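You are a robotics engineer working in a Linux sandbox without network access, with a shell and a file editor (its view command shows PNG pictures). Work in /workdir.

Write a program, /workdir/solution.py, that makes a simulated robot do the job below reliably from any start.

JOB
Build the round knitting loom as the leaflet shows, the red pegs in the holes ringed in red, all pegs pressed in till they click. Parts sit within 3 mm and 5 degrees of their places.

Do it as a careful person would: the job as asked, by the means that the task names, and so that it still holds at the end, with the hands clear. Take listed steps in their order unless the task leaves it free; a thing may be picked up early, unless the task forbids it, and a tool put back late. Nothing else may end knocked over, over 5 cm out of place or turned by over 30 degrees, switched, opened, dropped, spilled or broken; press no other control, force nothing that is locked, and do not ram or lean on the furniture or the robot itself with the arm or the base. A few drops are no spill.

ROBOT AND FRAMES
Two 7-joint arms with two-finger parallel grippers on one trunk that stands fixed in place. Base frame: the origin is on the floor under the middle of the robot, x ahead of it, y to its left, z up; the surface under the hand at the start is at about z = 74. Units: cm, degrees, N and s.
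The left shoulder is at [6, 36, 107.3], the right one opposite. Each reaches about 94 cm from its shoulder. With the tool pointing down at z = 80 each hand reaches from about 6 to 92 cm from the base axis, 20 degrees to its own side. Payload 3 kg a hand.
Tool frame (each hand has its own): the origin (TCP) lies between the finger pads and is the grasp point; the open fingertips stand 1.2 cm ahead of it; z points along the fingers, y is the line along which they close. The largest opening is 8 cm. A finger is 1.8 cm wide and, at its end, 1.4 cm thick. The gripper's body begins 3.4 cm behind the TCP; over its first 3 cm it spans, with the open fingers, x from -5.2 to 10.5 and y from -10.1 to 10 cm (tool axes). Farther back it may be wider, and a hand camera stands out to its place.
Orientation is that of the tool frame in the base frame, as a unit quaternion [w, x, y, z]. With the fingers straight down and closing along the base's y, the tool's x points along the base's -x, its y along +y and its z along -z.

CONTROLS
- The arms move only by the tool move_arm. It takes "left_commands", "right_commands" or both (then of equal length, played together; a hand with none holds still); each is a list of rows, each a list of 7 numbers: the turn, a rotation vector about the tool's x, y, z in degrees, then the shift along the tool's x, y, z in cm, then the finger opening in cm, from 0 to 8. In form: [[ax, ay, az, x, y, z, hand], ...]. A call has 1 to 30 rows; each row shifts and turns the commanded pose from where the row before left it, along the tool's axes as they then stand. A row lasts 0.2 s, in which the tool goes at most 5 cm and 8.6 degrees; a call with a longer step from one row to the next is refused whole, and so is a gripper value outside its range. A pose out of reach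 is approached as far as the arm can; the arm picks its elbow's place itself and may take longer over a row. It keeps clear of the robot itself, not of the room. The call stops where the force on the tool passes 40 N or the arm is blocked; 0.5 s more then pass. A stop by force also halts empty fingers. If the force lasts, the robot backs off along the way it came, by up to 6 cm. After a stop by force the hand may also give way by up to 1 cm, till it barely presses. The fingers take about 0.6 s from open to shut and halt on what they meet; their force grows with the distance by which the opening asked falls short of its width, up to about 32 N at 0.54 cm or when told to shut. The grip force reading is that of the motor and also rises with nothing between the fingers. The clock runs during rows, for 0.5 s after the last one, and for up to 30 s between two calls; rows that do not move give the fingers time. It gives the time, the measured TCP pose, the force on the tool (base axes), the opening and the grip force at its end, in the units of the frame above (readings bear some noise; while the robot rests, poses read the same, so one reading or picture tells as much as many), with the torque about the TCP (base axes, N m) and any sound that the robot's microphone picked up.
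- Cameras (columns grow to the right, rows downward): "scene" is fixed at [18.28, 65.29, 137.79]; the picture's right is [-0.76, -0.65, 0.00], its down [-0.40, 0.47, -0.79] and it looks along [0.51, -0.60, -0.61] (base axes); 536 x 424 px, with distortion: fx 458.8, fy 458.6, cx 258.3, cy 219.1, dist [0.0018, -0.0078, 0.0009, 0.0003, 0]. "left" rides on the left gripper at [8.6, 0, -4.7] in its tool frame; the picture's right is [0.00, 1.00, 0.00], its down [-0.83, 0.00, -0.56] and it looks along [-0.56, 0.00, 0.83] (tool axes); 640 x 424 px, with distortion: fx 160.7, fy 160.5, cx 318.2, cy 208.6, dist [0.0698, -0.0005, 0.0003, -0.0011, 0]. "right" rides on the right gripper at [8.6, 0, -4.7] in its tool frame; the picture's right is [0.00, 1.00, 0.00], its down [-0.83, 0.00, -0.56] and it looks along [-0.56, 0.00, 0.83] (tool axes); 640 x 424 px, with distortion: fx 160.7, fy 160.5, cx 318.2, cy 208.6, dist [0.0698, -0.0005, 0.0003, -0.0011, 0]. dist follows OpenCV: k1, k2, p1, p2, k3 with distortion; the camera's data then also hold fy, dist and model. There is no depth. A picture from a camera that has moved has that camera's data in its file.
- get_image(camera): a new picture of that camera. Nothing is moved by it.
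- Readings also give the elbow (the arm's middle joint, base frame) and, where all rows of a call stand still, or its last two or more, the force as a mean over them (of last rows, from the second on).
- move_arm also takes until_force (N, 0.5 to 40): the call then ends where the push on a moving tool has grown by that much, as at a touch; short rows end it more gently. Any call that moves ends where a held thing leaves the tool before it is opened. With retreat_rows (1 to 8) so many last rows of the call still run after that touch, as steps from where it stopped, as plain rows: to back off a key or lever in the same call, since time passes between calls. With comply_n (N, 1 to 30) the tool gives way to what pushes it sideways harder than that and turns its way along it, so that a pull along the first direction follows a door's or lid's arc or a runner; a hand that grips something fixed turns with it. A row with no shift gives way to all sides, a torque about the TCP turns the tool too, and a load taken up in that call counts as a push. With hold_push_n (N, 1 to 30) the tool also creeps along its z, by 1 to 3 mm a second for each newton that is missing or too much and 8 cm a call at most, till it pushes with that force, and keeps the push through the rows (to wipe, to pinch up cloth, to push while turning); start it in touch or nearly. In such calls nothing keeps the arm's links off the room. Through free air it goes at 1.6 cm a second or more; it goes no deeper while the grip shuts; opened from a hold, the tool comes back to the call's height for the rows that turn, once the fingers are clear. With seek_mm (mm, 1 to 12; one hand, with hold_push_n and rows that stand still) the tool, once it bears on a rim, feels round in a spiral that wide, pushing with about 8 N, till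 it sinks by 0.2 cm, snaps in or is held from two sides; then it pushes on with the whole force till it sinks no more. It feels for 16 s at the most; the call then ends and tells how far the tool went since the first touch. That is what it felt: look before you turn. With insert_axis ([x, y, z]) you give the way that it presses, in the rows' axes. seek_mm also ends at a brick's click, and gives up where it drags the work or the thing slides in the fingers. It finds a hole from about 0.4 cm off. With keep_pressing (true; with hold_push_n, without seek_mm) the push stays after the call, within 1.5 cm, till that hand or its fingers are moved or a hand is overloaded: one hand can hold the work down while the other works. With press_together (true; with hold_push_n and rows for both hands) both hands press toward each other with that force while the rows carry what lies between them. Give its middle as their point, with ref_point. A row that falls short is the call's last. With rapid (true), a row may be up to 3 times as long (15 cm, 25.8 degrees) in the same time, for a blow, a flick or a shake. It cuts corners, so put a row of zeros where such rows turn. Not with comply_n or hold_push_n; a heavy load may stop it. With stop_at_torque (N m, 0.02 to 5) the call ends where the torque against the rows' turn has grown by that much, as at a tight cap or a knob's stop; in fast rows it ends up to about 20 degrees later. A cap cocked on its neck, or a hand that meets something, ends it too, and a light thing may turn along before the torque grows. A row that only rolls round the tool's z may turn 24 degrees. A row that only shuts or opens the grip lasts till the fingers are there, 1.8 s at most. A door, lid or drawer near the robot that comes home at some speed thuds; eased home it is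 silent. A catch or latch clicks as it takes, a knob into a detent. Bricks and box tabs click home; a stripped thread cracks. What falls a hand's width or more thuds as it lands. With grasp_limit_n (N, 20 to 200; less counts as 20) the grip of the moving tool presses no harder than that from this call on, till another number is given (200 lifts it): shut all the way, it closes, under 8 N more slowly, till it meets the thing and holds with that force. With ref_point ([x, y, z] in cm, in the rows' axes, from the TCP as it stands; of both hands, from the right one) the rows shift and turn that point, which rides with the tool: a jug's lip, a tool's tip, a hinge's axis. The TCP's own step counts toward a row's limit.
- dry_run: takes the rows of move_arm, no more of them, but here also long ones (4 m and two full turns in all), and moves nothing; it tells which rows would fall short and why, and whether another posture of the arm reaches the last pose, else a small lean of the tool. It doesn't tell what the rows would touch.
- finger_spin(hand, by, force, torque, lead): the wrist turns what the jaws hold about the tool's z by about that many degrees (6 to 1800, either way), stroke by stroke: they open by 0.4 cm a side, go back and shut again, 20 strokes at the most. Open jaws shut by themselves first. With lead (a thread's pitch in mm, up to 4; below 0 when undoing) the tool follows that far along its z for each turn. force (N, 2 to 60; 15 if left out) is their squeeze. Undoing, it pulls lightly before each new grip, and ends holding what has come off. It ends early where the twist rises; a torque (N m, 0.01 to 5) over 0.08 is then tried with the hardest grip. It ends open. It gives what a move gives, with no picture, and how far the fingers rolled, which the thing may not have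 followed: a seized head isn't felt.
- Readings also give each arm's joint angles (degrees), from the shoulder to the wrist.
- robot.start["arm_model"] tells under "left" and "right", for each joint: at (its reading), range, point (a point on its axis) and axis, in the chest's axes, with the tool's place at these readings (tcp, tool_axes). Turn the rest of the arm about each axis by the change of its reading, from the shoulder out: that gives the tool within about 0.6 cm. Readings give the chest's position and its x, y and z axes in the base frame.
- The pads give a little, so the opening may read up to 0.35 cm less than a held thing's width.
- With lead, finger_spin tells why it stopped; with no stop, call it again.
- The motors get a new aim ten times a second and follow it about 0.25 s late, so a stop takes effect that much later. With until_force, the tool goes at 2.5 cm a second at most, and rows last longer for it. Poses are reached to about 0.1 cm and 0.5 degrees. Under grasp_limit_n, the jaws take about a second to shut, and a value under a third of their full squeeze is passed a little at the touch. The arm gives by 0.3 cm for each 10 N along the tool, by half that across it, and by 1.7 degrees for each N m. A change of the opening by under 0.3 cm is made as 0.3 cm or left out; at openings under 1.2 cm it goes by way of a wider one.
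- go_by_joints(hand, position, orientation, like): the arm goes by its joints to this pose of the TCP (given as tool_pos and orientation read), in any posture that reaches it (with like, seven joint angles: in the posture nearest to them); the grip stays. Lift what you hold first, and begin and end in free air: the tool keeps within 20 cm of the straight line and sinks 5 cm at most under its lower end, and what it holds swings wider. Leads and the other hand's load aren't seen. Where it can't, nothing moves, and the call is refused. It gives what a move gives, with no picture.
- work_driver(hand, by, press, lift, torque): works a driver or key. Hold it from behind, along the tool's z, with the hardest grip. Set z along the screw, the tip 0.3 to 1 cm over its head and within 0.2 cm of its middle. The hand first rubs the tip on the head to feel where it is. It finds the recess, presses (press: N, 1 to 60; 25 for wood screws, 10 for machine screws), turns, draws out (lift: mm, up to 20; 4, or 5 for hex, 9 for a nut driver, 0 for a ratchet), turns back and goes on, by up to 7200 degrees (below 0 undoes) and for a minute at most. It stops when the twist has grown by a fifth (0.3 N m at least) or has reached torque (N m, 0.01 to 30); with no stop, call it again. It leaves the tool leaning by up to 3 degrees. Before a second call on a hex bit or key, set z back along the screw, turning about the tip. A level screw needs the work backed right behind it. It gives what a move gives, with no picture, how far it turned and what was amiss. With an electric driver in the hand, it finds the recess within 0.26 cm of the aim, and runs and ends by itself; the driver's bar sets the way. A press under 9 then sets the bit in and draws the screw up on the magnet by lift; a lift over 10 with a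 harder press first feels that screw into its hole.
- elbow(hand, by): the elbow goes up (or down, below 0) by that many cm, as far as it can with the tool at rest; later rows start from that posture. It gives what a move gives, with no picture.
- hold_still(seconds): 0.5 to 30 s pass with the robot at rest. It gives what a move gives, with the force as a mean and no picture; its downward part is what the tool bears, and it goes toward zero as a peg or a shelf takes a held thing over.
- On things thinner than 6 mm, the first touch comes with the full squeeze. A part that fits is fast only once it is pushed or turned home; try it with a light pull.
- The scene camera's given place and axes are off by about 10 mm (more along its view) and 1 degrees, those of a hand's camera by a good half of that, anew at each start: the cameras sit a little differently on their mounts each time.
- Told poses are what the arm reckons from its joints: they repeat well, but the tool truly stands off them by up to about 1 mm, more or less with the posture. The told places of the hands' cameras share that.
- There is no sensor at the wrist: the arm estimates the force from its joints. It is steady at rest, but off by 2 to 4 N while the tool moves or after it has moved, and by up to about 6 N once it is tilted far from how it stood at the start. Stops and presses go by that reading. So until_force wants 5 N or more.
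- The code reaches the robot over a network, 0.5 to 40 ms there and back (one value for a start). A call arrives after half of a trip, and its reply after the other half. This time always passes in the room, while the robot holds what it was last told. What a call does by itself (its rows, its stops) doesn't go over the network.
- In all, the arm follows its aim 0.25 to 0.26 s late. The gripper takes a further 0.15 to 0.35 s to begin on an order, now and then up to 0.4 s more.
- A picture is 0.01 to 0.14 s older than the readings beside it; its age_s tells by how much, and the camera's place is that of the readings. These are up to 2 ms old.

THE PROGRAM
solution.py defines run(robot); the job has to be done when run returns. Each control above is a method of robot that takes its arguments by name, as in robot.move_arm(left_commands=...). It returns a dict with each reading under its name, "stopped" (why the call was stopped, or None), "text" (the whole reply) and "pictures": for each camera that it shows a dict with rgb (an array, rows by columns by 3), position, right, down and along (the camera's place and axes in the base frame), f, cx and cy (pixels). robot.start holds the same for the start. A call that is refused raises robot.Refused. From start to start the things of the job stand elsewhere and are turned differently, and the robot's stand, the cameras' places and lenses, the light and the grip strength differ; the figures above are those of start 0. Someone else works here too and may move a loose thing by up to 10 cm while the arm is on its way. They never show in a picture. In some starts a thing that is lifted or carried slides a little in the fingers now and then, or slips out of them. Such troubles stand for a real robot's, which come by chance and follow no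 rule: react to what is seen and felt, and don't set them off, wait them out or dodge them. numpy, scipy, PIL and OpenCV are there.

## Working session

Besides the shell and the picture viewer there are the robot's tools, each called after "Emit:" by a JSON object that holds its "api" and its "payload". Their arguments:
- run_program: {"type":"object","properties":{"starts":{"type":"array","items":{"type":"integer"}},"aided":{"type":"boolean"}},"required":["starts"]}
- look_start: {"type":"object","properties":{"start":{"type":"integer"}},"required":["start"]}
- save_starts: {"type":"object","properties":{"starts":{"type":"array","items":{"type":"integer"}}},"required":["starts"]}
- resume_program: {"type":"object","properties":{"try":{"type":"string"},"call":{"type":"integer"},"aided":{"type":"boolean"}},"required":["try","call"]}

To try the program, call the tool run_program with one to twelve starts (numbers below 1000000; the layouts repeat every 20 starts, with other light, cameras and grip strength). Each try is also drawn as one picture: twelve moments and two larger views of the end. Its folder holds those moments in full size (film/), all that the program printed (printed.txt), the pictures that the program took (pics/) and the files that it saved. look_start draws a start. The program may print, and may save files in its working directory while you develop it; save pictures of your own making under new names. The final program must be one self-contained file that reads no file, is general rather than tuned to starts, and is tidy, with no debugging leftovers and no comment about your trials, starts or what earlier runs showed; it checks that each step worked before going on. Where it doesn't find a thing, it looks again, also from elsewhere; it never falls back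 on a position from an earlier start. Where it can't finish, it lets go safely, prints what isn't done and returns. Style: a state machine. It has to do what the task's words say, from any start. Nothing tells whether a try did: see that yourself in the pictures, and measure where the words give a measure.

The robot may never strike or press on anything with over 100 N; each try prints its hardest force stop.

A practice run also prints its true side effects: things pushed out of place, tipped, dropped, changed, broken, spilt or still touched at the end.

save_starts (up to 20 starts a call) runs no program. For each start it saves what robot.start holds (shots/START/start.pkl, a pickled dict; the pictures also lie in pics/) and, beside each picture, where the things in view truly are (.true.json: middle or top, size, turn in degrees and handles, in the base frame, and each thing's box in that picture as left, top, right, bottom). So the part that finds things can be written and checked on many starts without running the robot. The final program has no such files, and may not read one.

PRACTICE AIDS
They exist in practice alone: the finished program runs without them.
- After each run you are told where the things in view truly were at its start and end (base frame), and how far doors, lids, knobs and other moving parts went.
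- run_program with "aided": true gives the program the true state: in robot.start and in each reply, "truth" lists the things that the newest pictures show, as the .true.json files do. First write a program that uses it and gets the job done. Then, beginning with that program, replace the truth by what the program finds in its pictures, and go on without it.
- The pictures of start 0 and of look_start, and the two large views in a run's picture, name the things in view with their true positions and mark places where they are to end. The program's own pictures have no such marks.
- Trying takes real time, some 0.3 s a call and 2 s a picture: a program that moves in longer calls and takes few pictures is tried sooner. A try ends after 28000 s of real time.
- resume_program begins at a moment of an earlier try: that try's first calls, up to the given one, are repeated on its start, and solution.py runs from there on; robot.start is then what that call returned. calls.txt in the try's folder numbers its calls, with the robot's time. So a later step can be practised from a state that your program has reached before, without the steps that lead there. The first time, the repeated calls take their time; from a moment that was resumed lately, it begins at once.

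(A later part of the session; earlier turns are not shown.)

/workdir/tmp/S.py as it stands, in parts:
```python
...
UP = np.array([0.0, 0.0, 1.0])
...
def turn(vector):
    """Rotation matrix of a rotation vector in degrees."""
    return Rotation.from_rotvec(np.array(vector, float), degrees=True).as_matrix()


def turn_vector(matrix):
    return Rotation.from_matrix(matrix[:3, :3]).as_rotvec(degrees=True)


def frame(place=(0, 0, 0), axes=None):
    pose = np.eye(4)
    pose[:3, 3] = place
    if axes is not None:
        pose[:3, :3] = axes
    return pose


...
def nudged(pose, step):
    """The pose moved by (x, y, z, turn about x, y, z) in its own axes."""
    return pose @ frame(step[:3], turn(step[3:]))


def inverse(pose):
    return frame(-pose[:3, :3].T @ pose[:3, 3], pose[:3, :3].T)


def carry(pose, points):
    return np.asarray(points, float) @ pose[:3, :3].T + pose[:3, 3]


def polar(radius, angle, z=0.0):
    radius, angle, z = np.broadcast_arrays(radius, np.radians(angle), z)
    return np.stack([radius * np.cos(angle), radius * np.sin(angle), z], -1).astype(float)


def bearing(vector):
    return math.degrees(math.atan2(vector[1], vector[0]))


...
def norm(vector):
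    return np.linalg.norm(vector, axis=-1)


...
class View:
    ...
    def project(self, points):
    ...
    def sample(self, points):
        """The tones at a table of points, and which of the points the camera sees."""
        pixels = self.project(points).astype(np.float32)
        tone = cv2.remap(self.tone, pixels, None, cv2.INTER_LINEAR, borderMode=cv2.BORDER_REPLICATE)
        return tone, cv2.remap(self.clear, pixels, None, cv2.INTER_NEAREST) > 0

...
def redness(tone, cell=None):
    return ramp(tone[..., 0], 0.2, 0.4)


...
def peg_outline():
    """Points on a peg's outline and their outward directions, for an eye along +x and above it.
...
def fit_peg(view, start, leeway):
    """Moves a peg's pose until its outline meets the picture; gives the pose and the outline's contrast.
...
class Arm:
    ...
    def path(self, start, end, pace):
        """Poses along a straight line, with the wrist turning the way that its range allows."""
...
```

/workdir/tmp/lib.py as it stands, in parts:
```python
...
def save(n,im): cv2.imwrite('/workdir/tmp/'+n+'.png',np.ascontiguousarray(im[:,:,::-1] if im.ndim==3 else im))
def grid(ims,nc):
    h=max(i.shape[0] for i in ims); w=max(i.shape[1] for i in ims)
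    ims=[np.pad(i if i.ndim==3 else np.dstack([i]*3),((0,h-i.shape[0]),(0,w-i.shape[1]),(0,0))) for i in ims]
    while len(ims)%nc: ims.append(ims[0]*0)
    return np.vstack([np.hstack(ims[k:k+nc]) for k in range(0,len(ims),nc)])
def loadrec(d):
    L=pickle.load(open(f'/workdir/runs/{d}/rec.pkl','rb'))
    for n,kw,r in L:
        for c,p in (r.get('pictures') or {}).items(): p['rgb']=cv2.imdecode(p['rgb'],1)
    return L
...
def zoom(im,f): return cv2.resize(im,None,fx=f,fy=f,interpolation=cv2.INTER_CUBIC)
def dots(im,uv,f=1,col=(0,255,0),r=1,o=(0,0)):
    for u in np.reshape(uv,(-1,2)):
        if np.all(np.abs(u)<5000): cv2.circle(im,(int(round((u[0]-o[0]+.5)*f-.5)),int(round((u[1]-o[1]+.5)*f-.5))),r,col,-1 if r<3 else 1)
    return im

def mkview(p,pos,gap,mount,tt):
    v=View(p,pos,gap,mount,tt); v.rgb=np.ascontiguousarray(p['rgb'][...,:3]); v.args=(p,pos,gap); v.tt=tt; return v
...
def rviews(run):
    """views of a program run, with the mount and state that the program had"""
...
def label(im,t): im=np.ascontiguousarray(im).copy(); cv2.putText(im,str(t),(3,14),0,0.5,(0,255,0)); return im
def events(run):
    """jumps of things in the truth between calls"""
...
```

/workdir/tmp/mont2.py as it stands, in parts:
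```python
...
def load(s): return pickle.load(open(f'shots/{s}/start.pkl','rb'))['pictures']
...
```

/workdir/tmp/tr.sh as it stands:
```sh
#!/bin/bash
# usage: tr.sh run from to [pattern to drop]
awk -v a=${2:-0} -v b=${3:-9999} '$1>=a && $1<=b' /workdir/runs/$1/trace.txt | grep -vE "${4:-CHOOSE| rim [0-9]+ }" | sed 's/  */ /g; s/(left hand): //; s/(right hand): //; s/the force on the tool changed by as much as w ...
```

```bash
cd /workdir; tmp/tr.sh 012_start65 21 40 CHOOSE | head -30; echo;  tmp/tr.sh 012_start66 255 322 'CHOOSE|PICK_PEG|gripped|head [wr]'; python - <<'E'
import sys; sys.path.insert(0,'tmp')
from lib import *
events('012_start66')
E
```

```text
 21 rim 229 [68.3 34.2] 0.95 6
 21 rim 275 [86.3 40.6] 0.89 6
 21 PICK_RIM
 21 plan rim 0.3
 23 rim 301 [61.4 33.2] 0.94 6
 23 FIND_RIMS
 25 rim 379 [68.8 34. ] 0.92 6
 25 rim 359 [61.6 34.2] 0.93 6
 25 rim 349 [50.1 43.4] 0.93 6
 27 rim 242 [68.3 34.2] 0.94 6
 27 rim 276 [86.4 40.5] 0.9 6
 27 PICK_RIM
 27 plan rim 0.3
 29 rim 305 [61.4 33.2] 0.94 6
 29 FIND_RIMS
 31 rim 360 [68.7 33.8] 0.93 6
 31 rim 372 [61.5 34.1] 0.94 6
 31 rim 278 [50.1 43.3] 0.94 6
 33 rim 322 [68.3 34.1] 0.95 6
 33 rim 335 [61.1 34.3] 0.44 3
 33 rim 288 [86.3 40.7] 0.89 6
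 33 PICK_RIM
 33 plan rim 0.3
 35 rim 308 [61.4 33.2] 0.93 6
 35 FIND_RIMS
 37 rim 374 [68.7 33.9] 0.91 6
 37 rim 359 [61.5 34.1] 0.94 6
 37 rim 346 [50.1 43.4] 0.94 6
 39 rim 231 [68.3 34.2] 0.94 6
 39 rim 286 [86.2 40.7] 0.89 6

 255 held peg 0.69 head [ 0.03 -0.02 0.02] tip [-0.01 -0.02 0.03]
 255 follow 12 / 18 [62.16 -6.05 75.72] 63.1
 257 entered 1.01 [0. 0.3 1.7]
 258 pressed 0.0 [-6. -3.2 14.5] 'snap'
 261 plan peg 13 13 0 340 0 0.2
 263 follow 12 / 13 [ 72.93 -33.89 77.05] 2.0
 267 SEAT_PEG
 269 held peg 0.75 head [-0.21 -0.02 -0.32] tip [-0.16 -0.02 -0.32]
 269 follow 13 / 17 [62.15 -6.04 75.74] 63.2
 271 stopped right row 7 the force on the tool changed by as much as [ 69.03 -11.28 81.98] [-1.7 -1.1 -1.1] 1.25 
 271 entered 2.25 [-1.7 -1.1 -1.1]
 272 stopped right row 3 it sank and bears again, or is held from two [ 69.04 -11.28 80.6 ] [ 1.1 -0.2 -0.1] 1.25 
 272 sought 0.87 [ 1.1 -0.2 -0.1] [-0.01 -0.02] 
 273 pressed 0.1 [-3.9 -2.4 12.4] 'snap'
 276 plan peg 14 15 0 0 20 0.1
 278 follow 11 / 12 [ 72.97 -33.93 77.01] 1.9
 282 SEAT_PEG
 284 held peg 0.75 head [0.01 0. 0.06] tip [-0.1 0. 0.06]
 284 follow 14 / 18 [62.19 -6.12 75.72] 63.2
 286 entered 1.03 [-1.7 -2.8 2.6]
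 287 pressed 0.03 [-2.6 -4.3 12.4] 'snap'
 290 plan peg 15 12 0 0 60 0.2
 292 follow 12 / 12 [ 72.89 -33.91 77.09] 2.0
 296 SEAT_PEG
 298 held peg 0.8 head [-0.31 0.03 -0.32] tip [-0.17 0.03 -0.32]
 298 follow 12 / 18 [62.18 -6.18 75.76] 63.5
 300 entered 1.13 [ 1.2 -2.9 1.4]
 301 stopped right row 7 the force on the tool changed by as much as [70.92 -4.76 80.72] [-1.8 -1.1 0.4] 1.22 
 301 pressed 0.9 [-1.8 -1.1 0.4] ''
 302 stopped right row 6 the force on the tool changed by as much as [70.95 -4.73 80.7 ] [-1.7 -1.2 0.9] 1.22 
 302 pressed 0.88 [-1.7 -1.2 0.9] ''
 303 SEAT_PEG
 305 held peg 0.67 head [-0.67 -0.03 0.17] tip [ 1.15 -0.03 0.43]
 305 follow 0 / 18 [62.18 -6.18 75.7 ] 63.5
 305 FIND_LOOM
 307 find loom 0.32 58.676926842857824 -3.5173637168332386 -56.47060749336995
 307 follow 0 / 23 [58.68 -3.52 75.7 ] -56.5
 309 find loom 0.33 60.636926842857825 0.44263628316676096 99.52939250663005
 309 follow 2 / 23 [61.08 0.48 75.75] 96.7
 311 find loom 0.38 60.07692684285782 -13.497363716833238 177.52939250663005
 311 follow 2 / 24 [ 60.15 -13.63 76.21] 176.7
 313 find loom 0.32 52.75692684285782 -8.69736371683324 -108.97060749336995
 313 follow 3 / 23 [53.05 -8.68 76.21] -111.3
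 313 FIND_LOOM
 315 find loom 0.33 59.23692684285783 -6.737363716833238 69.52939250663005
 315 follow 1 / 24 [59.32 -6.66 75.72] 66.7
 317 find loom 0.78 62.596926842857826 3.3826362831667613 125.02939250663005
 317 follow 12 / 22 [62.57 3.32 76.14] 124.5
 319 find loom 0.28 62.456926842857825 -1.4573637168332372 135.52939250663005
 319 follow 1 / 20 [62.27 -1.63 75.68] 133.6
 321 find loom 0.44 62.83692684285782 3.622636283166762 123.52939250663005
 321 follow 2 / 13 [62.81 3.45 75.72] 123.9
 321 FIND_LOOM
012_start66 303 loom base ring [62.9 -5.4 77.1] -116.0 8 nearest before (array([62.2, -6. , 75.4]), -117.0, 0)
012_start66 303 quarter rim [69.5 -8.9 78.9] -117.0 8 nearest before (array([68.9, -9.4, 76.5]), -117.0, 0)
012_start66 303 quarter rim [ 59.4 -12.2  77.3] 153.0 8 nearest before (array([ 58.8, -12.7,  76.5]), 153.0, 0)
012_start66 303 quarter rim [66.1  1.2 78.9] -27.0 8 nearest before (array([65.6,  0.7, 76.5]), -27.0, 0)
012_start66 303 quarter rim [56.1 -2.1 77.4] 63.0 8 nearest before (array([55.4, -2.6, 76.5]), 63.0, 0)
012_start66 303 loom peg [54.2 -6.6 78.6] -79.0 8 nearest before (array([53.7, -7. , 78.1]), -79.0, 0)
012_start66 303 loom peg [ 60.3 -13.8  79. ] -107.0 8 nearest before (array([ 59.9, -14.2,  78.1]), -108.0, 0)
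012_start66 303 loom peg [ 66.7 -13.   79.9] -68.0 8 nearest before (array([ 66.3, -13.4,  78.2]), -68.0, 0)
012_start66 303 loom peg [67.7  1.1 80.8] -47.0 8 nearest before (array([67.4,  0.7, 78.2]), -47.0, 0)
012_start66 303 loom peg [55.9 -0.4 79.2] -39.0 8 nearest before (array([55.5, -0.8, 78.2]), -39.0, 0)
012_start66 303 loom peg [ 57.4 -12.3  78.7] -68.0 8 nearest before (array([ 56.9, -12.7,  78.2]), -68.0, 0)
012_start66 303 loom peg [ 69.2 -10.8  80.4] -70.0 8 nearest before (array([ 68.9, -11.3,  78.2]), -70.0, 1)
012_start66 303 loom peg [64.7  2.6 80.5] -38.0 8 nearest before (array([64.5,  2.2, 78.2]), -38.0, 0)
012_start66 304 loom base ring [62.8 -5.9 80.6] -113.0 9 nearest before (array([62.9, -5.4, 77.1]), -116.0, 8)
012_start66 304 quarter rim [69.6 -9.  82.3] -114.0 9 nearest before (array([69.5, -8.9, 78.9]), -117.0, 8)
012_start66 304 quarter rim [ 59.7 -12.8  80.6] 156.0 9 nearest before (array([ 59.4, -12.2,  77.3]), 153.0, 8)
012_start66 304 quarter rim [65.6  0.9 82.6] -24.0 9 nearest before (array([66.1,  1.2, 78.9]), -27.0, 8)
012_start66 304 quarter rim [55.8 -2.9 80.9] 66.0 9 nearest before (array([56.1, -2.1, 77.4]), 63.0, 8)
012_start66 304 loom peg [54.2 -7.5 82. ] -76.0 9 nearest before (array([54.2, -6.6, 78.6]), -79.0, 8)
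012_start66 304 loom peg [ 60.7 -14.4  82.3] -104.0 9 nearest before (array([ 60.3, -13.8,  79. ]), -107.0, 8)
012_start66 304 loom peg [ 67.  -13.3  83.3] -65.0 9 nearest before (array([ 66.7, -13. ,  79.9]), -68.0, 8)
012_start66 304 loom peg [67.2  0.8 84.5] -44.0 9 nearest before (array([67.7,  1.1, 80.8]), -47.0, 8)
012_start66 304 loom peg [55.5 -1.2 82.7] -36.0 9 nearest before (array([55.9, -0.4, 79.2]), -39.0, 8)
012_start66 304 loom peg [ 57.7 -13.   82. ] -65.0 9 nearest before (array([ 57.4, -12.3,  78.7]), -68.0, 8)
012_start66 304 loom peg [ 55.4 -10.6  81.9] -56.0 9 nearest before (array([55.2, -9.8, 78.5]), -59.0, 8)
012_start66 304 loom peg [ 69.4 -11.   83.8] -67.0 9 nearest before (array([ 69.2, -10.8,  80.4]), -70.0, 8)
012_start66 304 loom peg [64.2  2.1 84.2] -35.0 9 nearest before (array([64.7,  2.6, 80.5]), -38.0, 8)
012_start66 306 loom base ring [57.8 -2.2 86.1] -139.0 16 nearest before (array([62.8, -5.9, 80.6]), -113.0, 9)
012_start66 306 quarter rim [62.3 -8.  88.2] -139.0 16 nearest before (array([ 59.7, -12.8,  80.6]), 156.0, 9)
012_start66 306 quarter rim [52.  -7.1 85.3] 129.0 16 nearest before (array([55.8, -2.9, 80.9]), 66.0, 9)
012_start66 306 quarter rim [63.   2.6 88.9] -51.0 16 nearest before (array([65.6,  0.9, 82.6]), -24.0, 9)
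012_start66 306 quarter rim [52.8  3.6 86. ] 41.0 16 nearest before (array([55.8, -2.9, 80.9]), 66.0, 9)
012_start66 306 loom peg [49.2  0.1 86.5] -101.0 16 nearest before (array([55.5, -1.2, 82.7]), -36.0, 9)
012_start66 306 loom peg [52.  -8.9 86.9] -130.0 16 nearest before (array([54.2, -7.5, 82. ]), -76.0, 9)
012_start66 306 loom peg [63.5 -7.6 90.3] -90.0 16 nearest before (array([ 69.4, -11. ,  83.8]), -67.0, 9)
012_start66 306 loom peg [ 58.1 -10.8  88.6] -91.0 16 nearest before (array([ 57.7, -13. ,  82. ]), -65.0, 9)
012_start66 306 loom peg [64.2  1.8 90.9] -71.0 16 nearest before (array([64.2,  2.1, 84.2]), -35.0, 9)
012_start66 306 loom peg [53.1  5.2 87.9] -62.0 16 nearest before (array([55.5, -1.2, 82.7]), -36.0, 9)
012_start66 306 loom peg [50.  -6.3 86.5] -90.0 16 nearest before (array([54.2, -7.5, 82. ]), -76.0, 9)
012_start66 306 loom peg [49.  -3.2 86.3] -82.0 16 nearest before (array([55.5, -1.2, 82.7]), -36.0, 9)
012_start66 306 loom peg [61.1 -9.8 89.5] -92.0 16 nearest before (array([ 60.7, -14.4,  82.3]), -104.0, 9)
012_start66 306 loom peg [62.1  4.3 90.5] -62.0 16 nearest before (array([64.2,  2.1, 84.2]), -35.0, 9)
012_start66 308 loom base ring [59.3  2.6 81.6] -63.0 33 nearest before (array([57.8, -2.2, 86.1]), -139.0, 16)
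012_start66 308 quarter rim [66.   4.2 85.1] -63.0 32 nearest before (array([63. ,  2.6, 88.9]), -51.0, 16)
012_start66 308 quarter rim [62.3 -4.1 79.2] -163.0 33 nearest before (array([62.3, -8. , 88.2]), -139.0, 16)
012_start66 308 quarter rim [56.1  8.1 85.7] 17.0 33 nearest before (array([52.8,  3.6, 86. ]), 41.0, 16)
012_start66 308 quarter rim [52.4 -0.1 80. ] 117.0 33 nearest before (array([52.8,  3.6, 86. ]), 41.0, 16)
012_start66 308 loom peg [54.5 -4.6 79.5] -28.0 33 nearest before (array([50. , -6.3, 86.5]), -90.0, 16)
012_start66 308 loom peg [63.8 -5.1 80.8] -54.0 33 nearest before (array([63.5, -7.6, 90.3]), -90.0, 16)
012_start66 308 loom peg [65.8  4.8 87.4] -18.0 32 nearest before (array([62.1,  4.3, 90.5]), -62.0, 16)
012_start66 308 loom peg [67.3 -0.7 84.2] -18.0 32 nearest before (array([65.2, -1.4, 91.1]), -91.0, 16)
012_start66 308 loom peg [57.   8.3 88. ] -1.0 33 nearest before (array([53.1,  5.2, 87.9]), -62.0, 16)
012_start66 308 loom peg [50.7  0.1 81.8] 7.0 33 nearest before (array([49.2,  0.1, 86.5]), -101.0, 16)
012_start66 308 loom peg [60.8 -6.  79.8] -18.0 32 nearest before (array([ 58.1, -10.8,  88.6]), -91.0, 16)
012_start66 308 loom peg [57.6 -5.9 79.3] -11.0 33 nearest before (array([52. , -8.9, 86.9]), -130.0, 16)
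012_start66 308 loom peg [67.1  2.2 86. ] -20.0 32 nearest before (array([64.2,  1.8, 90.9]), -71.0, 16)
012_start66 308 loom peg [54.   7.4 86.9] 7.0 33 nearest before (array([53.1,  5.2, 87.9]), -62.0, 16)
012_start66 310 loom base ring [ 61.9 -13.3  81.2] -150.0 34 nearest before (array([59.3,  2.6, 81.6]), -63.0, 33)
012_start66 310 quarter rim [ 63.6 -19.6  85.3] -150.0 33 nearest before (array([62.3, -4.1, 79.2]), -163.0, 33)
012_start66 310 quarter rim [ 55.3 -16.6  79.2] 109.0 34 nearest before (array([62.3, -4.1, 79.2]), -163.0, 33)
012_start66 310 quarter rim [67.3 -9.6 84.9] -71.0 34 nearest before (array([62.3, -4.1, 79.2]), -163.0, 33)
012_start66 310 quarter rim [59.  -6.6 78.9] 30.0 34 nearest before (array([62.3, -4.1, 79.2]), -163.0, 33)
012_start66 310 loom peg [ 67.5 -13.5  88. ] -108.0 34 nearest before (array([63.8, -5.1, 80.8]), -54.0, 33)
012_start66 310 loom peg [54.6 -8.9 78.7] -117.0 34 nearest before (array([57.6, -5.9, 79.3]), -11.0, 33)
012_start66 310 loom peg [ 54.3 -18.   80.9] -141.0 34 nearest before (array([57.6, -5.9, 79.3]), -11.0, 33)
012_start66 310 loom peg [ 58.8 -21.   84.6] -107.0 34 nearest before (array([60.9, -6. , 79.8]), -18.0, 33)
012_start66 310 loom peg [ 67.6 -10.3  87.3] -90.0 34 nearest before (array([63.8, -5.1, 80.8]), -54.0, 33)
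012_start66 310 loom peg [59.3 -4.8 80.6] -82.0 34 nearest before (array([60.9, -6. , 79.8]), -18.0, 33)
012_start66 310 loom peg [ 53.3 -15.2  79.5] -107.0 34 nearest before (array([57.6, -5.9, 79.3]), -11.0, 33)
012_start66 310 loom peg [ 53.4 -12.   78.7] -100.0 34 nearest before (array([57.6, -5.9, 79.3]), -11.0, 33)
012_start66 310 loom peg [ 61.6 -20.7  86.3] -109.0 34 nearest before (array([60.9, -6. , 79.8]), -18.0, 33)
012_start66 310 loom peg [66.6 -7.4 85.9] -82.0 34 nearest before (array([63.8, -5.1, 80.8]), -54.0, 33)
012_start66 312 loom base ring [52.3 -6.3 81. ] -88.0 36 nearest before (array([ 61.9, -13.3,  81.2]), -150.0, 34)
012_start66 312 quarter rim [58.4 -7.7 85.4] -88.0 35 nearest before (array([59. , -6.6, 78.9]), 30.0, 34)
012_start66 312 quarter rim [ 52.1 -13.6  79.1] 171.0 36 nearest before (array([ 55.3, -16.6,  79.2]), 109.0, 34)
012_start66 312 quarter rim [51.5  0.4 84.5] -9.0 36 nearest before (array([59. , -6.6, 78.9]), 30.0, 34)
012_start66 312 quarter rim [45.2 -5.5 78.3] 92.0 36 nearest before (array([59. , -6.6, 78.9]), 30.0, 34)
012_start66 312 loom peg [54.9 -1.3 87.9] -47.0 36 nearest before (array([59.3, -4.8, 80.6]), -82.0, 34)
012_start66 312 loom peg [ 45.  -10.5  78.2] -56.0 36 nearest before (array([ 53.4, -12. ,  78.7]), -100.0, 34)
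012_start66 312 loom peg [ 52.7 -15.2  80.9] -80.0 36 nearest before (array([ 53.3, -15.2,  79.5]), -107.0, 34)
012_start66 312 loom peg [58.2 -6.8 87.7] -46.0 35 nearest before (array([59.3, -4.8, 80.6]), -82.0, 34)
012_start66 312 loom peg [ 57.3 -12.6  84.8] -46.0 35 nearest before (array([ 53.3, -15.2,  79.5]), -107.0, 34)
012_start66 312 loom peg [52.1  0.4 86.9] -29.0 36 nearest before (array([59.3, -4.8, 80.6]), -82.0, 34)
012_start66 312 loom peg [43.6 -4.4 79.9] -21.0 36 nearest before (array([54.6, -8.9, 78.7]), -117.0, 34)
012_start66 312 loom peg [ 49.8 -14.7  79.4] -47.0 36 nearest before (array([ 53.3, -15.2,  79.5]), -107.0, 34)
012_start66 312 loom peg [ 47.1 -13.1  78.4] -39.0 36 nearest before (array([ 53.4, -12. ,  78.7]), -100.0, 34)
012_start66 312 loom peg [58.3 -9.9 86.5] -48.0 35 nearest before (array([59.3, -4.8, 80.6]), -82.0, 34)
012_start66 312 loom peg [49.2  0.9 85.4] -21.0 36 nearest before (array([59.3, -4.8, 80.6]), -82.0, 34)
012_start66 314 loom base ring [61.6 -6.4 83.5] -90.0 38 nearest before (array([52.3, -6.3, 81. ]), -88.0, 36)
012_start66 314 quarter rim [67.3 -8.1 88.3] -90.0 37 nearest before (array([58.4, -7.7, 85.4]), -88.0, 35)
012_start66 314 quarter rim [ 61.1 -13.8  81.8] 167.0 38 nearest before (array([58.4, -7.7, 85.4]), -88.0, 35)
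012_start66 314 quarter rim [61.   0.4 86.9] -13.0 38 nearest before (array([58.4, -7.7, 85.4]), -88.0, 35)
012_start66 314 quarter rim [54.7 -5.3 80.4] 90.0 38 nearest before (array([58.4, -7.7, 85.4]), -88.0, 35)
012_start66 314 loom peg [64.1 -1.4 90.5] -51.0 38 nearest before (array([58.2, -6.8, 87.7]), -46.0, 35)
012_start66 314 loom peg [ 54.3 -10.3  80.4] -59.0 38 nearest before (array([ 52.7, -15.2,  80.9]), -80.0, 36)
012_start66 314 loom peg [ 61.6 -15.3  83.7] -82.0 38 nearest before (array([ 57.3, -12.6,  84.8]), -46.0, 35)
012_start66 314 loom peg [67.1 -7.2 90.6] -50.0 38 nearest before (array([58.2, -6.8, 87.7]), -46.0, 35)
012_start66 314 loom peg [ 66.1 -13.   87.8] -50.0 38 nearest before (array([58.3, -9.9, 86.5]), -48.0, 35)
012_start66 314 loom peg [61.5  0.4 89.3] -33.0 38 nearest before (array([54.9, -1.3, 87.9]), -47.0, 36)
012_start66 314 loom peg [53.2 -4.1 81.9] -25.0 38 nearest before (array([52.1,  0.4, 86.9]), -29.0, 36)
012_start66 314 loom peg [ 58.8 -14.7  81.9] -50.0 38 nearest before (array([ 57.3, -12.6,  84.8]), -46.0, 35)
012_start66 314 loom peg [ 56.2 -12.9  80.8] -43.0 38 nearest before (array([ 57.3, -12.6,  84.8]), -46.0, 35)
012_start66 314 loom peg [ 67.1 -10.3  89.4] -51.0 38 nearest before (array([58.3, -9.9, 86.5]), -48.0, 35)
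012_start66 314 loom peg [58.7  1.  87.6] -24.0 38 nearest before (array([54.9, -1.3, 87.9]), -47.0, 36)
012_start66 316 loom base ring [62.6  3.5 75.9] -56.0 3 nearest before (array([61.6, -6.4, 83.5]), -90.0, 38)
012_start66 316 quarter rim [68.8  7.7 77.1] -56.0 3 nearest before (array([61. ,  0.4, 86.9]), -13.0, 38)
012_start66 316 quarter rim [66.8 -2.8 76.6] -146.0 3 nearest before (array([61. ,  0.4, 86.9]), -13.0, 38)
012_start66 316 quarter rim [58.4  9.7 77.3] 34.0 3 nearest before (array([61. ,  0.4, 86.9]), -13.0, 38)
012_start66 316 quarter rim [56.4 -0.8 76.8] 124.0 3 nearest before (array([54.7, -5.3, 80.4]), 90.0, 38)
012_start66 316 loom peg [62.5 11.9 79. ] -8.0 2 nearest before (array([58.7,  1. , 87.6]), -24.0, 38)
012_start66 316 loom peg [59.4 -4.5 78.3] -18.0 3 nearest before (array([53.2, -4.1, 81.9]), -25.0, 38)
012_start66 316 loom peg [68.7 -2.6 78.3] -47.0 2 nearest before (array([64.1, -1.4, 90.5]), -51.0, 38)
012_start66 316 loom peg [68.6  9.5 78.9] -7.0 2 nearest before (array([61.5,  0.4, 89.3]), -33.0, 38)
012_start66 316 loom peg [71.1  3.5 78.6] -7.0 2 nearest before (array([64.1, -1.4, 90.5]), -51.0, 38)
012_start66 316 loom peg [59.3 11.2 79. ] 14.0 3 nearest before (array([58.7,  1. , 87.6]), -24.0, 38)
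012_start66 316 loom peg [54.8  0.1 78.5] 22.0 3 nearest before (array([53.2, -4.1, 81.9]), -25.0, 38)
012_start66 316 loom peg [65.9 -4.4 78.2] -7.0 2 nearest before (array([ 67.1, -10.3,  89.4]), -51.0, 38)
012_start66 316 loom peg [62.7 -5.1 78.2] 3.0 2 nearest before (array([ 54.3, -10.3,  80.4]), -59.0, 38)
012_start66 316 loom peg [70.4  6.7 78.7] -9.0 2 nearest before (array([61.5,  0.4, 89.3]), -33.0, 38)
012_start66 316 loom peg [56.5  9.3 78.9] 23.0 2 nearest before (array([58.7,  1. , 87.6]), -24.0, 38)
```

```bash
cd /workdir
cat > tmp/t.py <<'E'
from lib import *
A=rviews('012_start65'); B=rviews('012_start72')
save('a',grid([A[23].rgb,B[52].rgb,B[66].rgb,B[68].rgb],2))
E
cd tmp; python t.py
```

```text
(no output)
```

View /workdir/tmp/a.png

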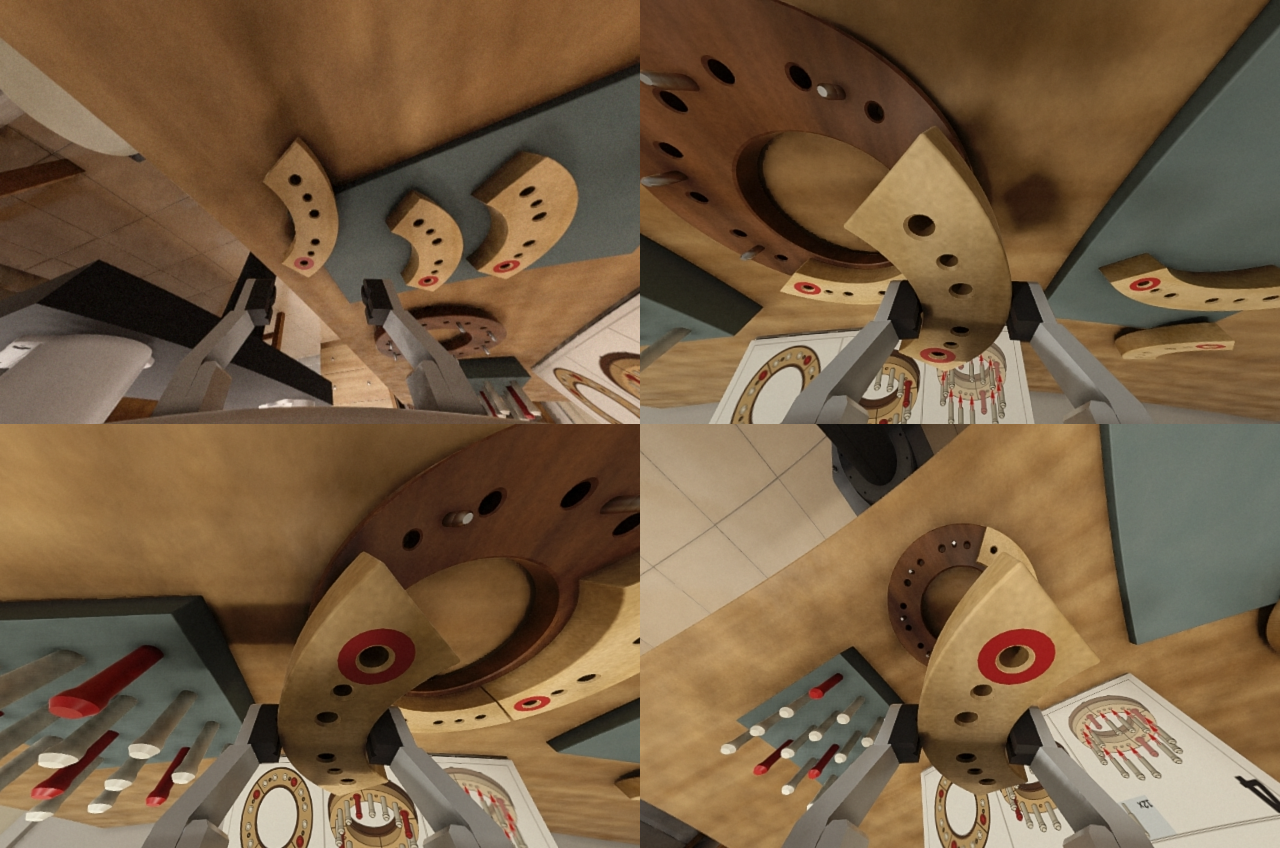

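```bash
cd /workdir; cat > tmp/mkheld.py <<'E'
from lib import *
out=[]
for run in sorted(os.path.basename(d) for d in glob.glob('/workdir/runs/01[0-2]_*')):
    L=loadrec(run); R=rviews(run); ref=None; pg=8; first=False
    for i,(n,kw,r) in enumerate(L):
        if 't' in r: last=r
        h='right'; gap=last[h+'_finger_gap']; w,x,y,z=last[h+'_orientation']; P=frame(last[h+'_tool_pos'],Rotation.from_quat([x,y,z,w]).as_matrix())
        def near():
            c=[(norm(np.array(t['centre'])-P[:3,3]),k) for k,t in enumerate(r.get('truth') or []) if t['name']=='loom peg']
            return None if not c or min(c)[0]>2.6 else (carry(inverse(P),r['truth'][min(c)[1]]['centre']),r['truth'][min(c)[1]]['tilt'])
        if 1<gap<1.7 and pg>2: ref=near(); first=True
        pg=gap
        if i in R and R[i].side=='right' and 1<gap<1.7 and R[i].st['load'] and first:
            v=R[i]; now=near(); first=False
            d=None if ref is None or now is None else np.r_[now[0]-ref[0],now[1]]
            px=v.project(carry(v.tool@v.st['in_hand'],(0,0,-3)))
            p=v.args[0]; col='red' if redness(v.sample(carry(v.tool@v.st['in_hand'],[(0,0,-2.5)])[None])[0]).mean()>0.5 else 'white'
            out.append(dict(run=run,call=i,args=v.args,mount=v.st['mount'],tone=v.st['tone'],in_hand=v.st['in_hand'],d=d,col=col,bench=v.st['bench']))
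pickle.dump(out,open('held.pkl','wb'))
print(len(out), sum(o['d'] is not None for o in out))
for o in out:
    if o['d'] is not None and norm(o['d'][:3])>0.18: print(o['run'],o['call'],o['d'],o['col'])
E
cd tmp; python mkheld.py; cat > t.py <<'E'
from lib import *
H=pickle.load(open('held.pkl','rb'))
sel=[o for o in H if (o['run'],o['call']) in [('012_start66',269),('012_start66',298),('011_start49',239),('011_start49',106),('011_start58',264),('011_start58',250),('011_start44',201),('011_start47',262)]]
ims=[]
for o in sel:
    v=mkview(*o['args'],o['mount'],o['tone']); P=v.tool@o['in_hand']
    c=v.project(carry(P,(0,0,-3))).astype(int); o0=(c[0]-30,c[1]-65)
    im=zoom(v.rgb[o0[1]:o0[1]+140,o0[0]:o0[0]+60],5)
    pts,_=peg_outline(); f=turn((0,0,bearing(carry(inverse(P),v.eye))))
    dots(im,v.project(carry(P,pts@f.T)),5,o=o0,r=2)
    ims.append(label(im,o['run'][-2:]+'/%d'%o['call']))
save('a',grid(ims,4))
E
python t.py
```

```text
266 183
010_start40 286 [ 0.08 -0.    0.7   1.  ] white
010_start40 335 [0.22 0.02 0.69 2.  ] white
011_start47 262 [ 0.03 -0.03  0.64  1.  ] white
011_start49 106 [-0.03 -0.03  0.41  0.  ] red
011_start49 311 [ 0.   -0.1   0.46  1.  ] white
012_start66 269 [ 0.01 -0.    0.5   0.  ] white
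```

View /workdir/tmp/a.png

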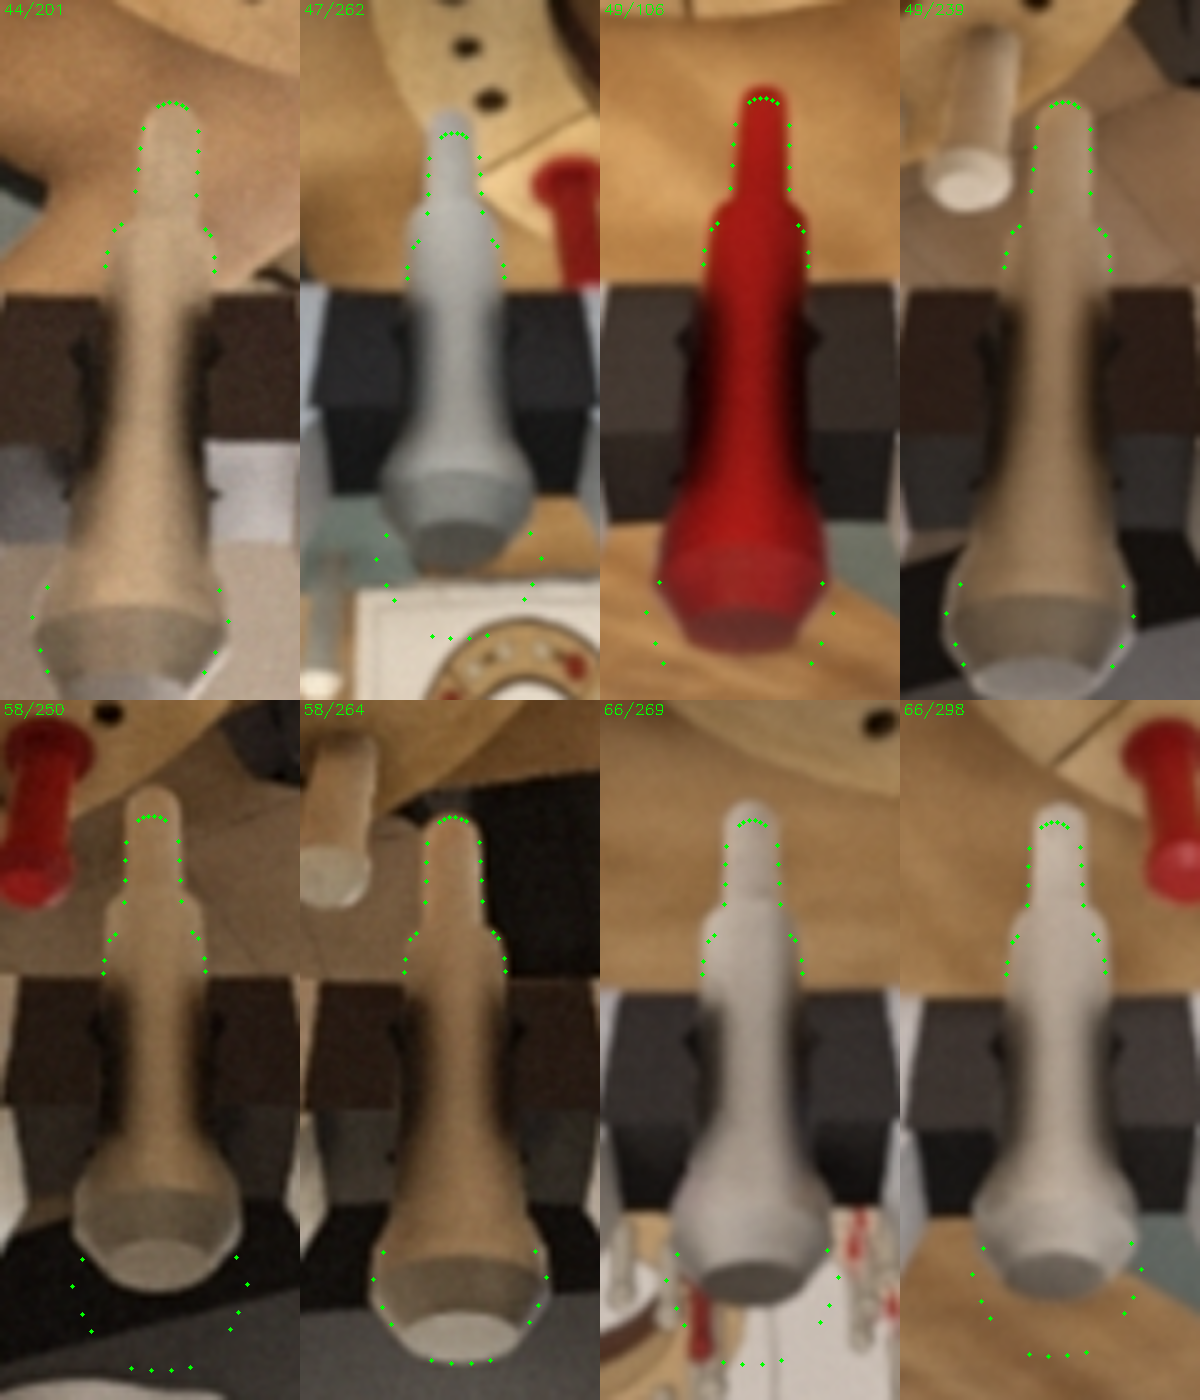

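```bash
cd /workdir/tmp; cat > pegfit.py <<'E'
from lib import *
H=pickle.load(open('held.pkl','rb'))
for o in H: o['v']=mkview(*o['args'],o['mount'],o['tone'])
def outline():
    rows = [(0.0, 0.53, angle, -0.2, 1.0) for angle in (140, 165, 195, 220)]
    rows += [(0.0, 0.53, angle, 0.2, -1.0) for angle in (-40, -15, 15, 40)]
    rows += [(0.42, 0.8, angle, 0.2, -1.0) for angle in (-35, -12, 12, 35)]
    rows += [(6.5, 0.27, angle, 1.0, -1.0) for angle in (-50, -30, -10, 10, 30, 50)]
    for sign in (-1, 1):
        rows += [(0.15, 0.63, sign * 100, 1, 0.7), (0.28, 0.72, sign * 100, 1, 0.7), (0.42, 0.8, sign * 85, 1, 0.0),
                 (0.58, 0.73, sign * 75, 1, -0.4), (4.1, 0.65, sign * 50, 1, -1.0), (4.1, 0.65, sign * 62, 1, -1.0)]
        rows += [(depth, 0.65, sign * 87, 1, 0.0) for depth in (3.8, 4.0)]
        rows += [(depth, 0.4, sign * 88, 1, 0.0) for depth in (5.0, 5.4, 5.8, 6.2)]
    depth, radius, angle, out, rise = np.array(rows).T
    return polar(radius, angle, -depth), polar(out, angle, rise)
def fitp(view,start,leeway,sat=0.3,w=0.012,scales=(0.1,0.1,0.5,1.5),along=1.0,px=(2.0,1.4,1.2)):
    points, outward = outline()
    facing = turn((0, 0, bearing(carry(inverse(start), view.eye))))
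    points, outward = points @ facing.T + (0, 0, 2), outward @ facing.T
    pivot = start @ frame((0, 0, -2))
    normal=view.project(carry(pivot,points+0.05*outward))-view.project(carry(pivot,points)); normal/=norm(normal)[:,None]
    tang=normal[:,::-1]*(1,-1)
    leeway, best = np.array(leeway, float), np.zeros(4)
    for (span, count), width in zip(((1.0, 15), (0.25, 11), (0.08, 9)),px):
        steps = np.linspace(-span, span, count)
        trials = best + leeway * np.array(list(itertools.product(steps, steps[::2], steps, steps)))
        axes = Rotation.from_euler("y", trials[:, 3:], degrees=True).as_matrix()
        pix=view.project(carry(pivot, points @ axes.transpose(0, 2, 1)+ trials[:, None, :3]))
        def step(d):
            a,b=(cv2.remap(view.tone,np.float32(pix+s*width*d),None,cv2.INTER_LINEAR) for s in (-1,1))
            return norm((a-b)*(2.5,2.5,1.0))
        c=step(normal); t=step(tang) if along else 0
        contrast=(c/(sat+c+along*t)).mean(1)
        score = contrast - w * np.log1p((trials / scales) ** 2).sum(1)
        best = trials[score.argmax()]
    return nudged(pivot, (*best[:3], 0, best[3], 0)) @ frame((0, 0, 2)), contrast[score.argmax()]
def test(f,pert=None,show=False,every=1):
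    E=[];C=[]
    rng=np.random.default_rng(0)
    for o in H[::every]:
        v=o['v']; P=v.tool@o['in_hand']
        S0=P if pert is None else P@frame((0,0,-2))@nudged(np.eye(4),rng.uniform(-1,1,6)*pert)@frame((0,0,2))
        q,c=f(v,S0); ch=inverse(P)@q; tip=carry(ch,(0,0,-6.5))+6.5*UP
        e=np.r_[tip,turn_vector(ch)[1],c]; E.append(e)
        if show and (abs(tip[0])>0.12 or abs(tip[2])>0.15): print(o['run'],o['call'],e,o['d'])
    E=np.array(E); print('tipx',np.percentile(abs(E[:,0]),[50,90,98,100]),'tipy',np.percentile(abs(E[:,1]),[50,90,100]),'z',np.percentile(abs(E[:,2]),[50,90]),'tilt',np.percentile(abs(E[:,3]),[50,90,98,100]),'c',np.percentile(E[:,4],[0,5,50]))
if __name__=='__main__':
    test(lambda v,s: fit_peg(v,s,(0.8,0.15,1.0,15)),every=2)
    test(lambda v,s: fitp(v,s,(0.5,0.15,1.0,8)),show=True)
E
time python pegfit.py
```

```text
tipx [0.06 0.13 0.24 1.14] tipy [0.01 0.03 0.19] z [0.03 0.07] tilt [0.37 0.75 1.33 2.83] c [0.46 0.56 0.79]
010_start40 286 [ 0.01 -0.03 -0.69  0.    0.5 ] [ 0.08 -0.    0.7   1.  ]
010_start40 335 [-0.1  -0.03 -0.76  0.46  0.45] [0.22 0.02 0.69 2.  ]
011_start43 169 [-0.08  0.01  0.16  0.58  0.46] None
011_start47 205 [-0.12 -0.02  0.09  1.36  0.44] None
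011_start47 220 [-0.14 -0.02  0.09  1.12  0.42] [-0.05  0.01  0.04  0.  ]
011_start47 262 [-0.08 -0.03 -0.46  0.48  0.51] [ 0.03 -0.03  0.64  1.  ]
011_start49 106 [ 0.03  0.01 -0.31  0.8   0.7 ] [-0.03 -0.03  0.41  0.  ]
011_start49 120 [ 0.14 -0.04 -0.5  -0.8   0.68] None
011_start49 167 [-0.16  0.03  0.03  1.62  0.49] None
011_start49 311 [-0.02  0.02 -0.46 -0.1   0.56] [ 0.   -0.1   0.46  1.  ]
011_start58 208 [-0.18  0.    0.05  1.49  0.47] None
011_start58 250 [-0.11  0.   -0.55  0.82  0.53] None
012_start66 269 [-0.07 -0.02 -0.4   0.56  0.52] [ 0.01 -0.    0.5   0.  ]
012_start66 298 [-0.06  0.04 -0.38  0.58  0.51] None
012_start68 111 [ 0.14  0.03  0.03 -0.56  0.7 ] None
012_start68 255 [-0.12  0.04  0.07  0.88  0.53] [ 0.04 -0.11 -0.    1.  ]
012_start70 220 [-0.16  0.    0.09  1.36  0.5 ] [-0.04  0.06  0.02  0.  ]
012_start74 226 [-0.14  0.02  0.05  1.3   0.46] [ 0.06 -0.02  0.06  1.  ]
012_start76 209 [-0.14 -0.06  0.    1.43  0.38] [-0.07  0.01  0.04  0.  ]
tipx [0.05 0.1  0.14 0.18] tipy [0.01 0.03 0.07] z [0.03 0.07] tilt [0.4  0.82 1.34 1.62] c [0.36 0.41 0.52]
real	2m21.057s
user	2m14.016s
sys	0m11.576s
```

```bash
cd /workdir/tmp; nproc; cat > t.py <<'E'
from pegfit import *
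from multiprocessing import Pool
cv2.setNumThreads(1)
import io, contextlib
def go(a):
    kw,pert=a; b=io.StringIO()
    with contextlib.redirect_stdout(b): test(lambda v,s: fitp(v,s,(0.5,0.15,1.0,8),**kw),pert=pert,every=3)
    return f"{kw} {pert is not None} {b.getvalue()}"
K=[dict(w=0.012),dict(w=0.02),dict(w=0.012,scales=(0.04,0.1,0.5,0.6)),dict(w=0.008,scales=(0.02,0.1,0.5,0.3)),dict(w=0.012,along=2.0),dict(w=0.012,sat=0.15)]
with Pool(4) as p:
    for r in p.imap(go,[(k,pe) for k in K for pe in (None,np.array([0.35,0.05,0.6,0,6,0]))]): print(r,end='')
E
time OMP_NUM_THREADS=1 python t.py
```

```text
2
{'w': 0.012} False tipx [0.05 0.1  0.14 0.16] tipy [0.01 0.03 0.06] z [0.03 0.1 ] tilt [0.46 0.91 1.3  1.62] c [0.39 0.42 0.52]
{'w': 0.012} True tipx [0.07 0.15 0.21 0.72] tipy [0.01 0.03 0.06] z [0.06 0.15] tilt [1.45 3.38 4.12 9.8 ] c [0.36 0.41 0.51]
{'w': 0.02} False tipx [0.04 0.07 0.11 0.12] tipy [0.01 0.03 0.06] z [0.03 0.1 ] tilt [0.34 0.66 0.97 1.14] c [0.39 0.42 0.51]
{'w': 0.02} True tipx [0.08 0.17 0.38 0.65] tipy [0.01 0.03 0.06] z [0.06 0.2 ] tilt [1.59 3.78 4.59 5.27] c [0.34 0.4  0.51]
{'w': 0.012, 'scales': (0.04, 0.1, 0.5, 0.6)} False tipx [0.02 0.03 0.07 0.12] tipy [0.01 0.04 0.06] z [0.03 0.1 ] tilt [0.16 0.34 0.58 1.52] c [0.39 0.41 0.51]
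{'w': 0.012, 'scales': (0.04, 0.1, 0.5, 0.6)} True tipx [0.1  0.2  0.28 0.39] tipy [0.01 0.03 0.07] z [0.07 0.24] tilt [1.74 3.94 4.83 5.18] c [0.34 0.39 0.51]
{'w': 0.008, 'scales': (0.02, 0.1, 0.5, 0.3)} False tipx [0.01 0.02 0.09 0.12] tipy [0.01 0.03 0.06] z [0.03 0.09] tilt [0.16 0.16 0.49 1.52] c [0.39 0.41 0.51]
{'w': 0.008, 'scales': (0.02, 0.1, 0.5, 0.3)} True tipx [0.09 0.21 0.28 0.36] tipy [0.01 0.03 0.07] z [0.07 0.24] tilt [2.05 3.88 4.77 5.18] c [0.34 0.38 0.51]
{'w': 0.012, 'along': 2.0} False tipx [0.05 0.11 0.13 0.16] tipy [0.01 0.04 0.06] z [0.03 0.1 ] tilt [0.4  0.98 1.45 1.62] c [0.35 0.37 0.48]
{'w': 0.012, 'along': 2.0} True tipx [0.06 0.15 0.23 0.8 ] tipy [0.01 0.04 0.06] z [0.06 0.16] tilt [1.47 3.49 4.22 9.78] c [0.32 0.36 0.47]
{'w': 0.012, 'sat': 0.15} False tipx [0.05 0.11 0.17 0.17] tipy [0.01 0.03 0.05] z [0.03 0.09] tilt [0.48 1.14 1.83 2.66] c [0.5  0.53 0.62]
{'w': 0.012, 'sat': 0.15} True tipx [0.07 0.15 0.21 0.74] tipy [0.01 0.03 0.06] z [0.06 0.15] tilt [1.61 3.87 4.41 9.8 ] c [0.44 0.51 0.62]
real	3m21.680s
user	6m8.247s
sys	0m19.771s
```

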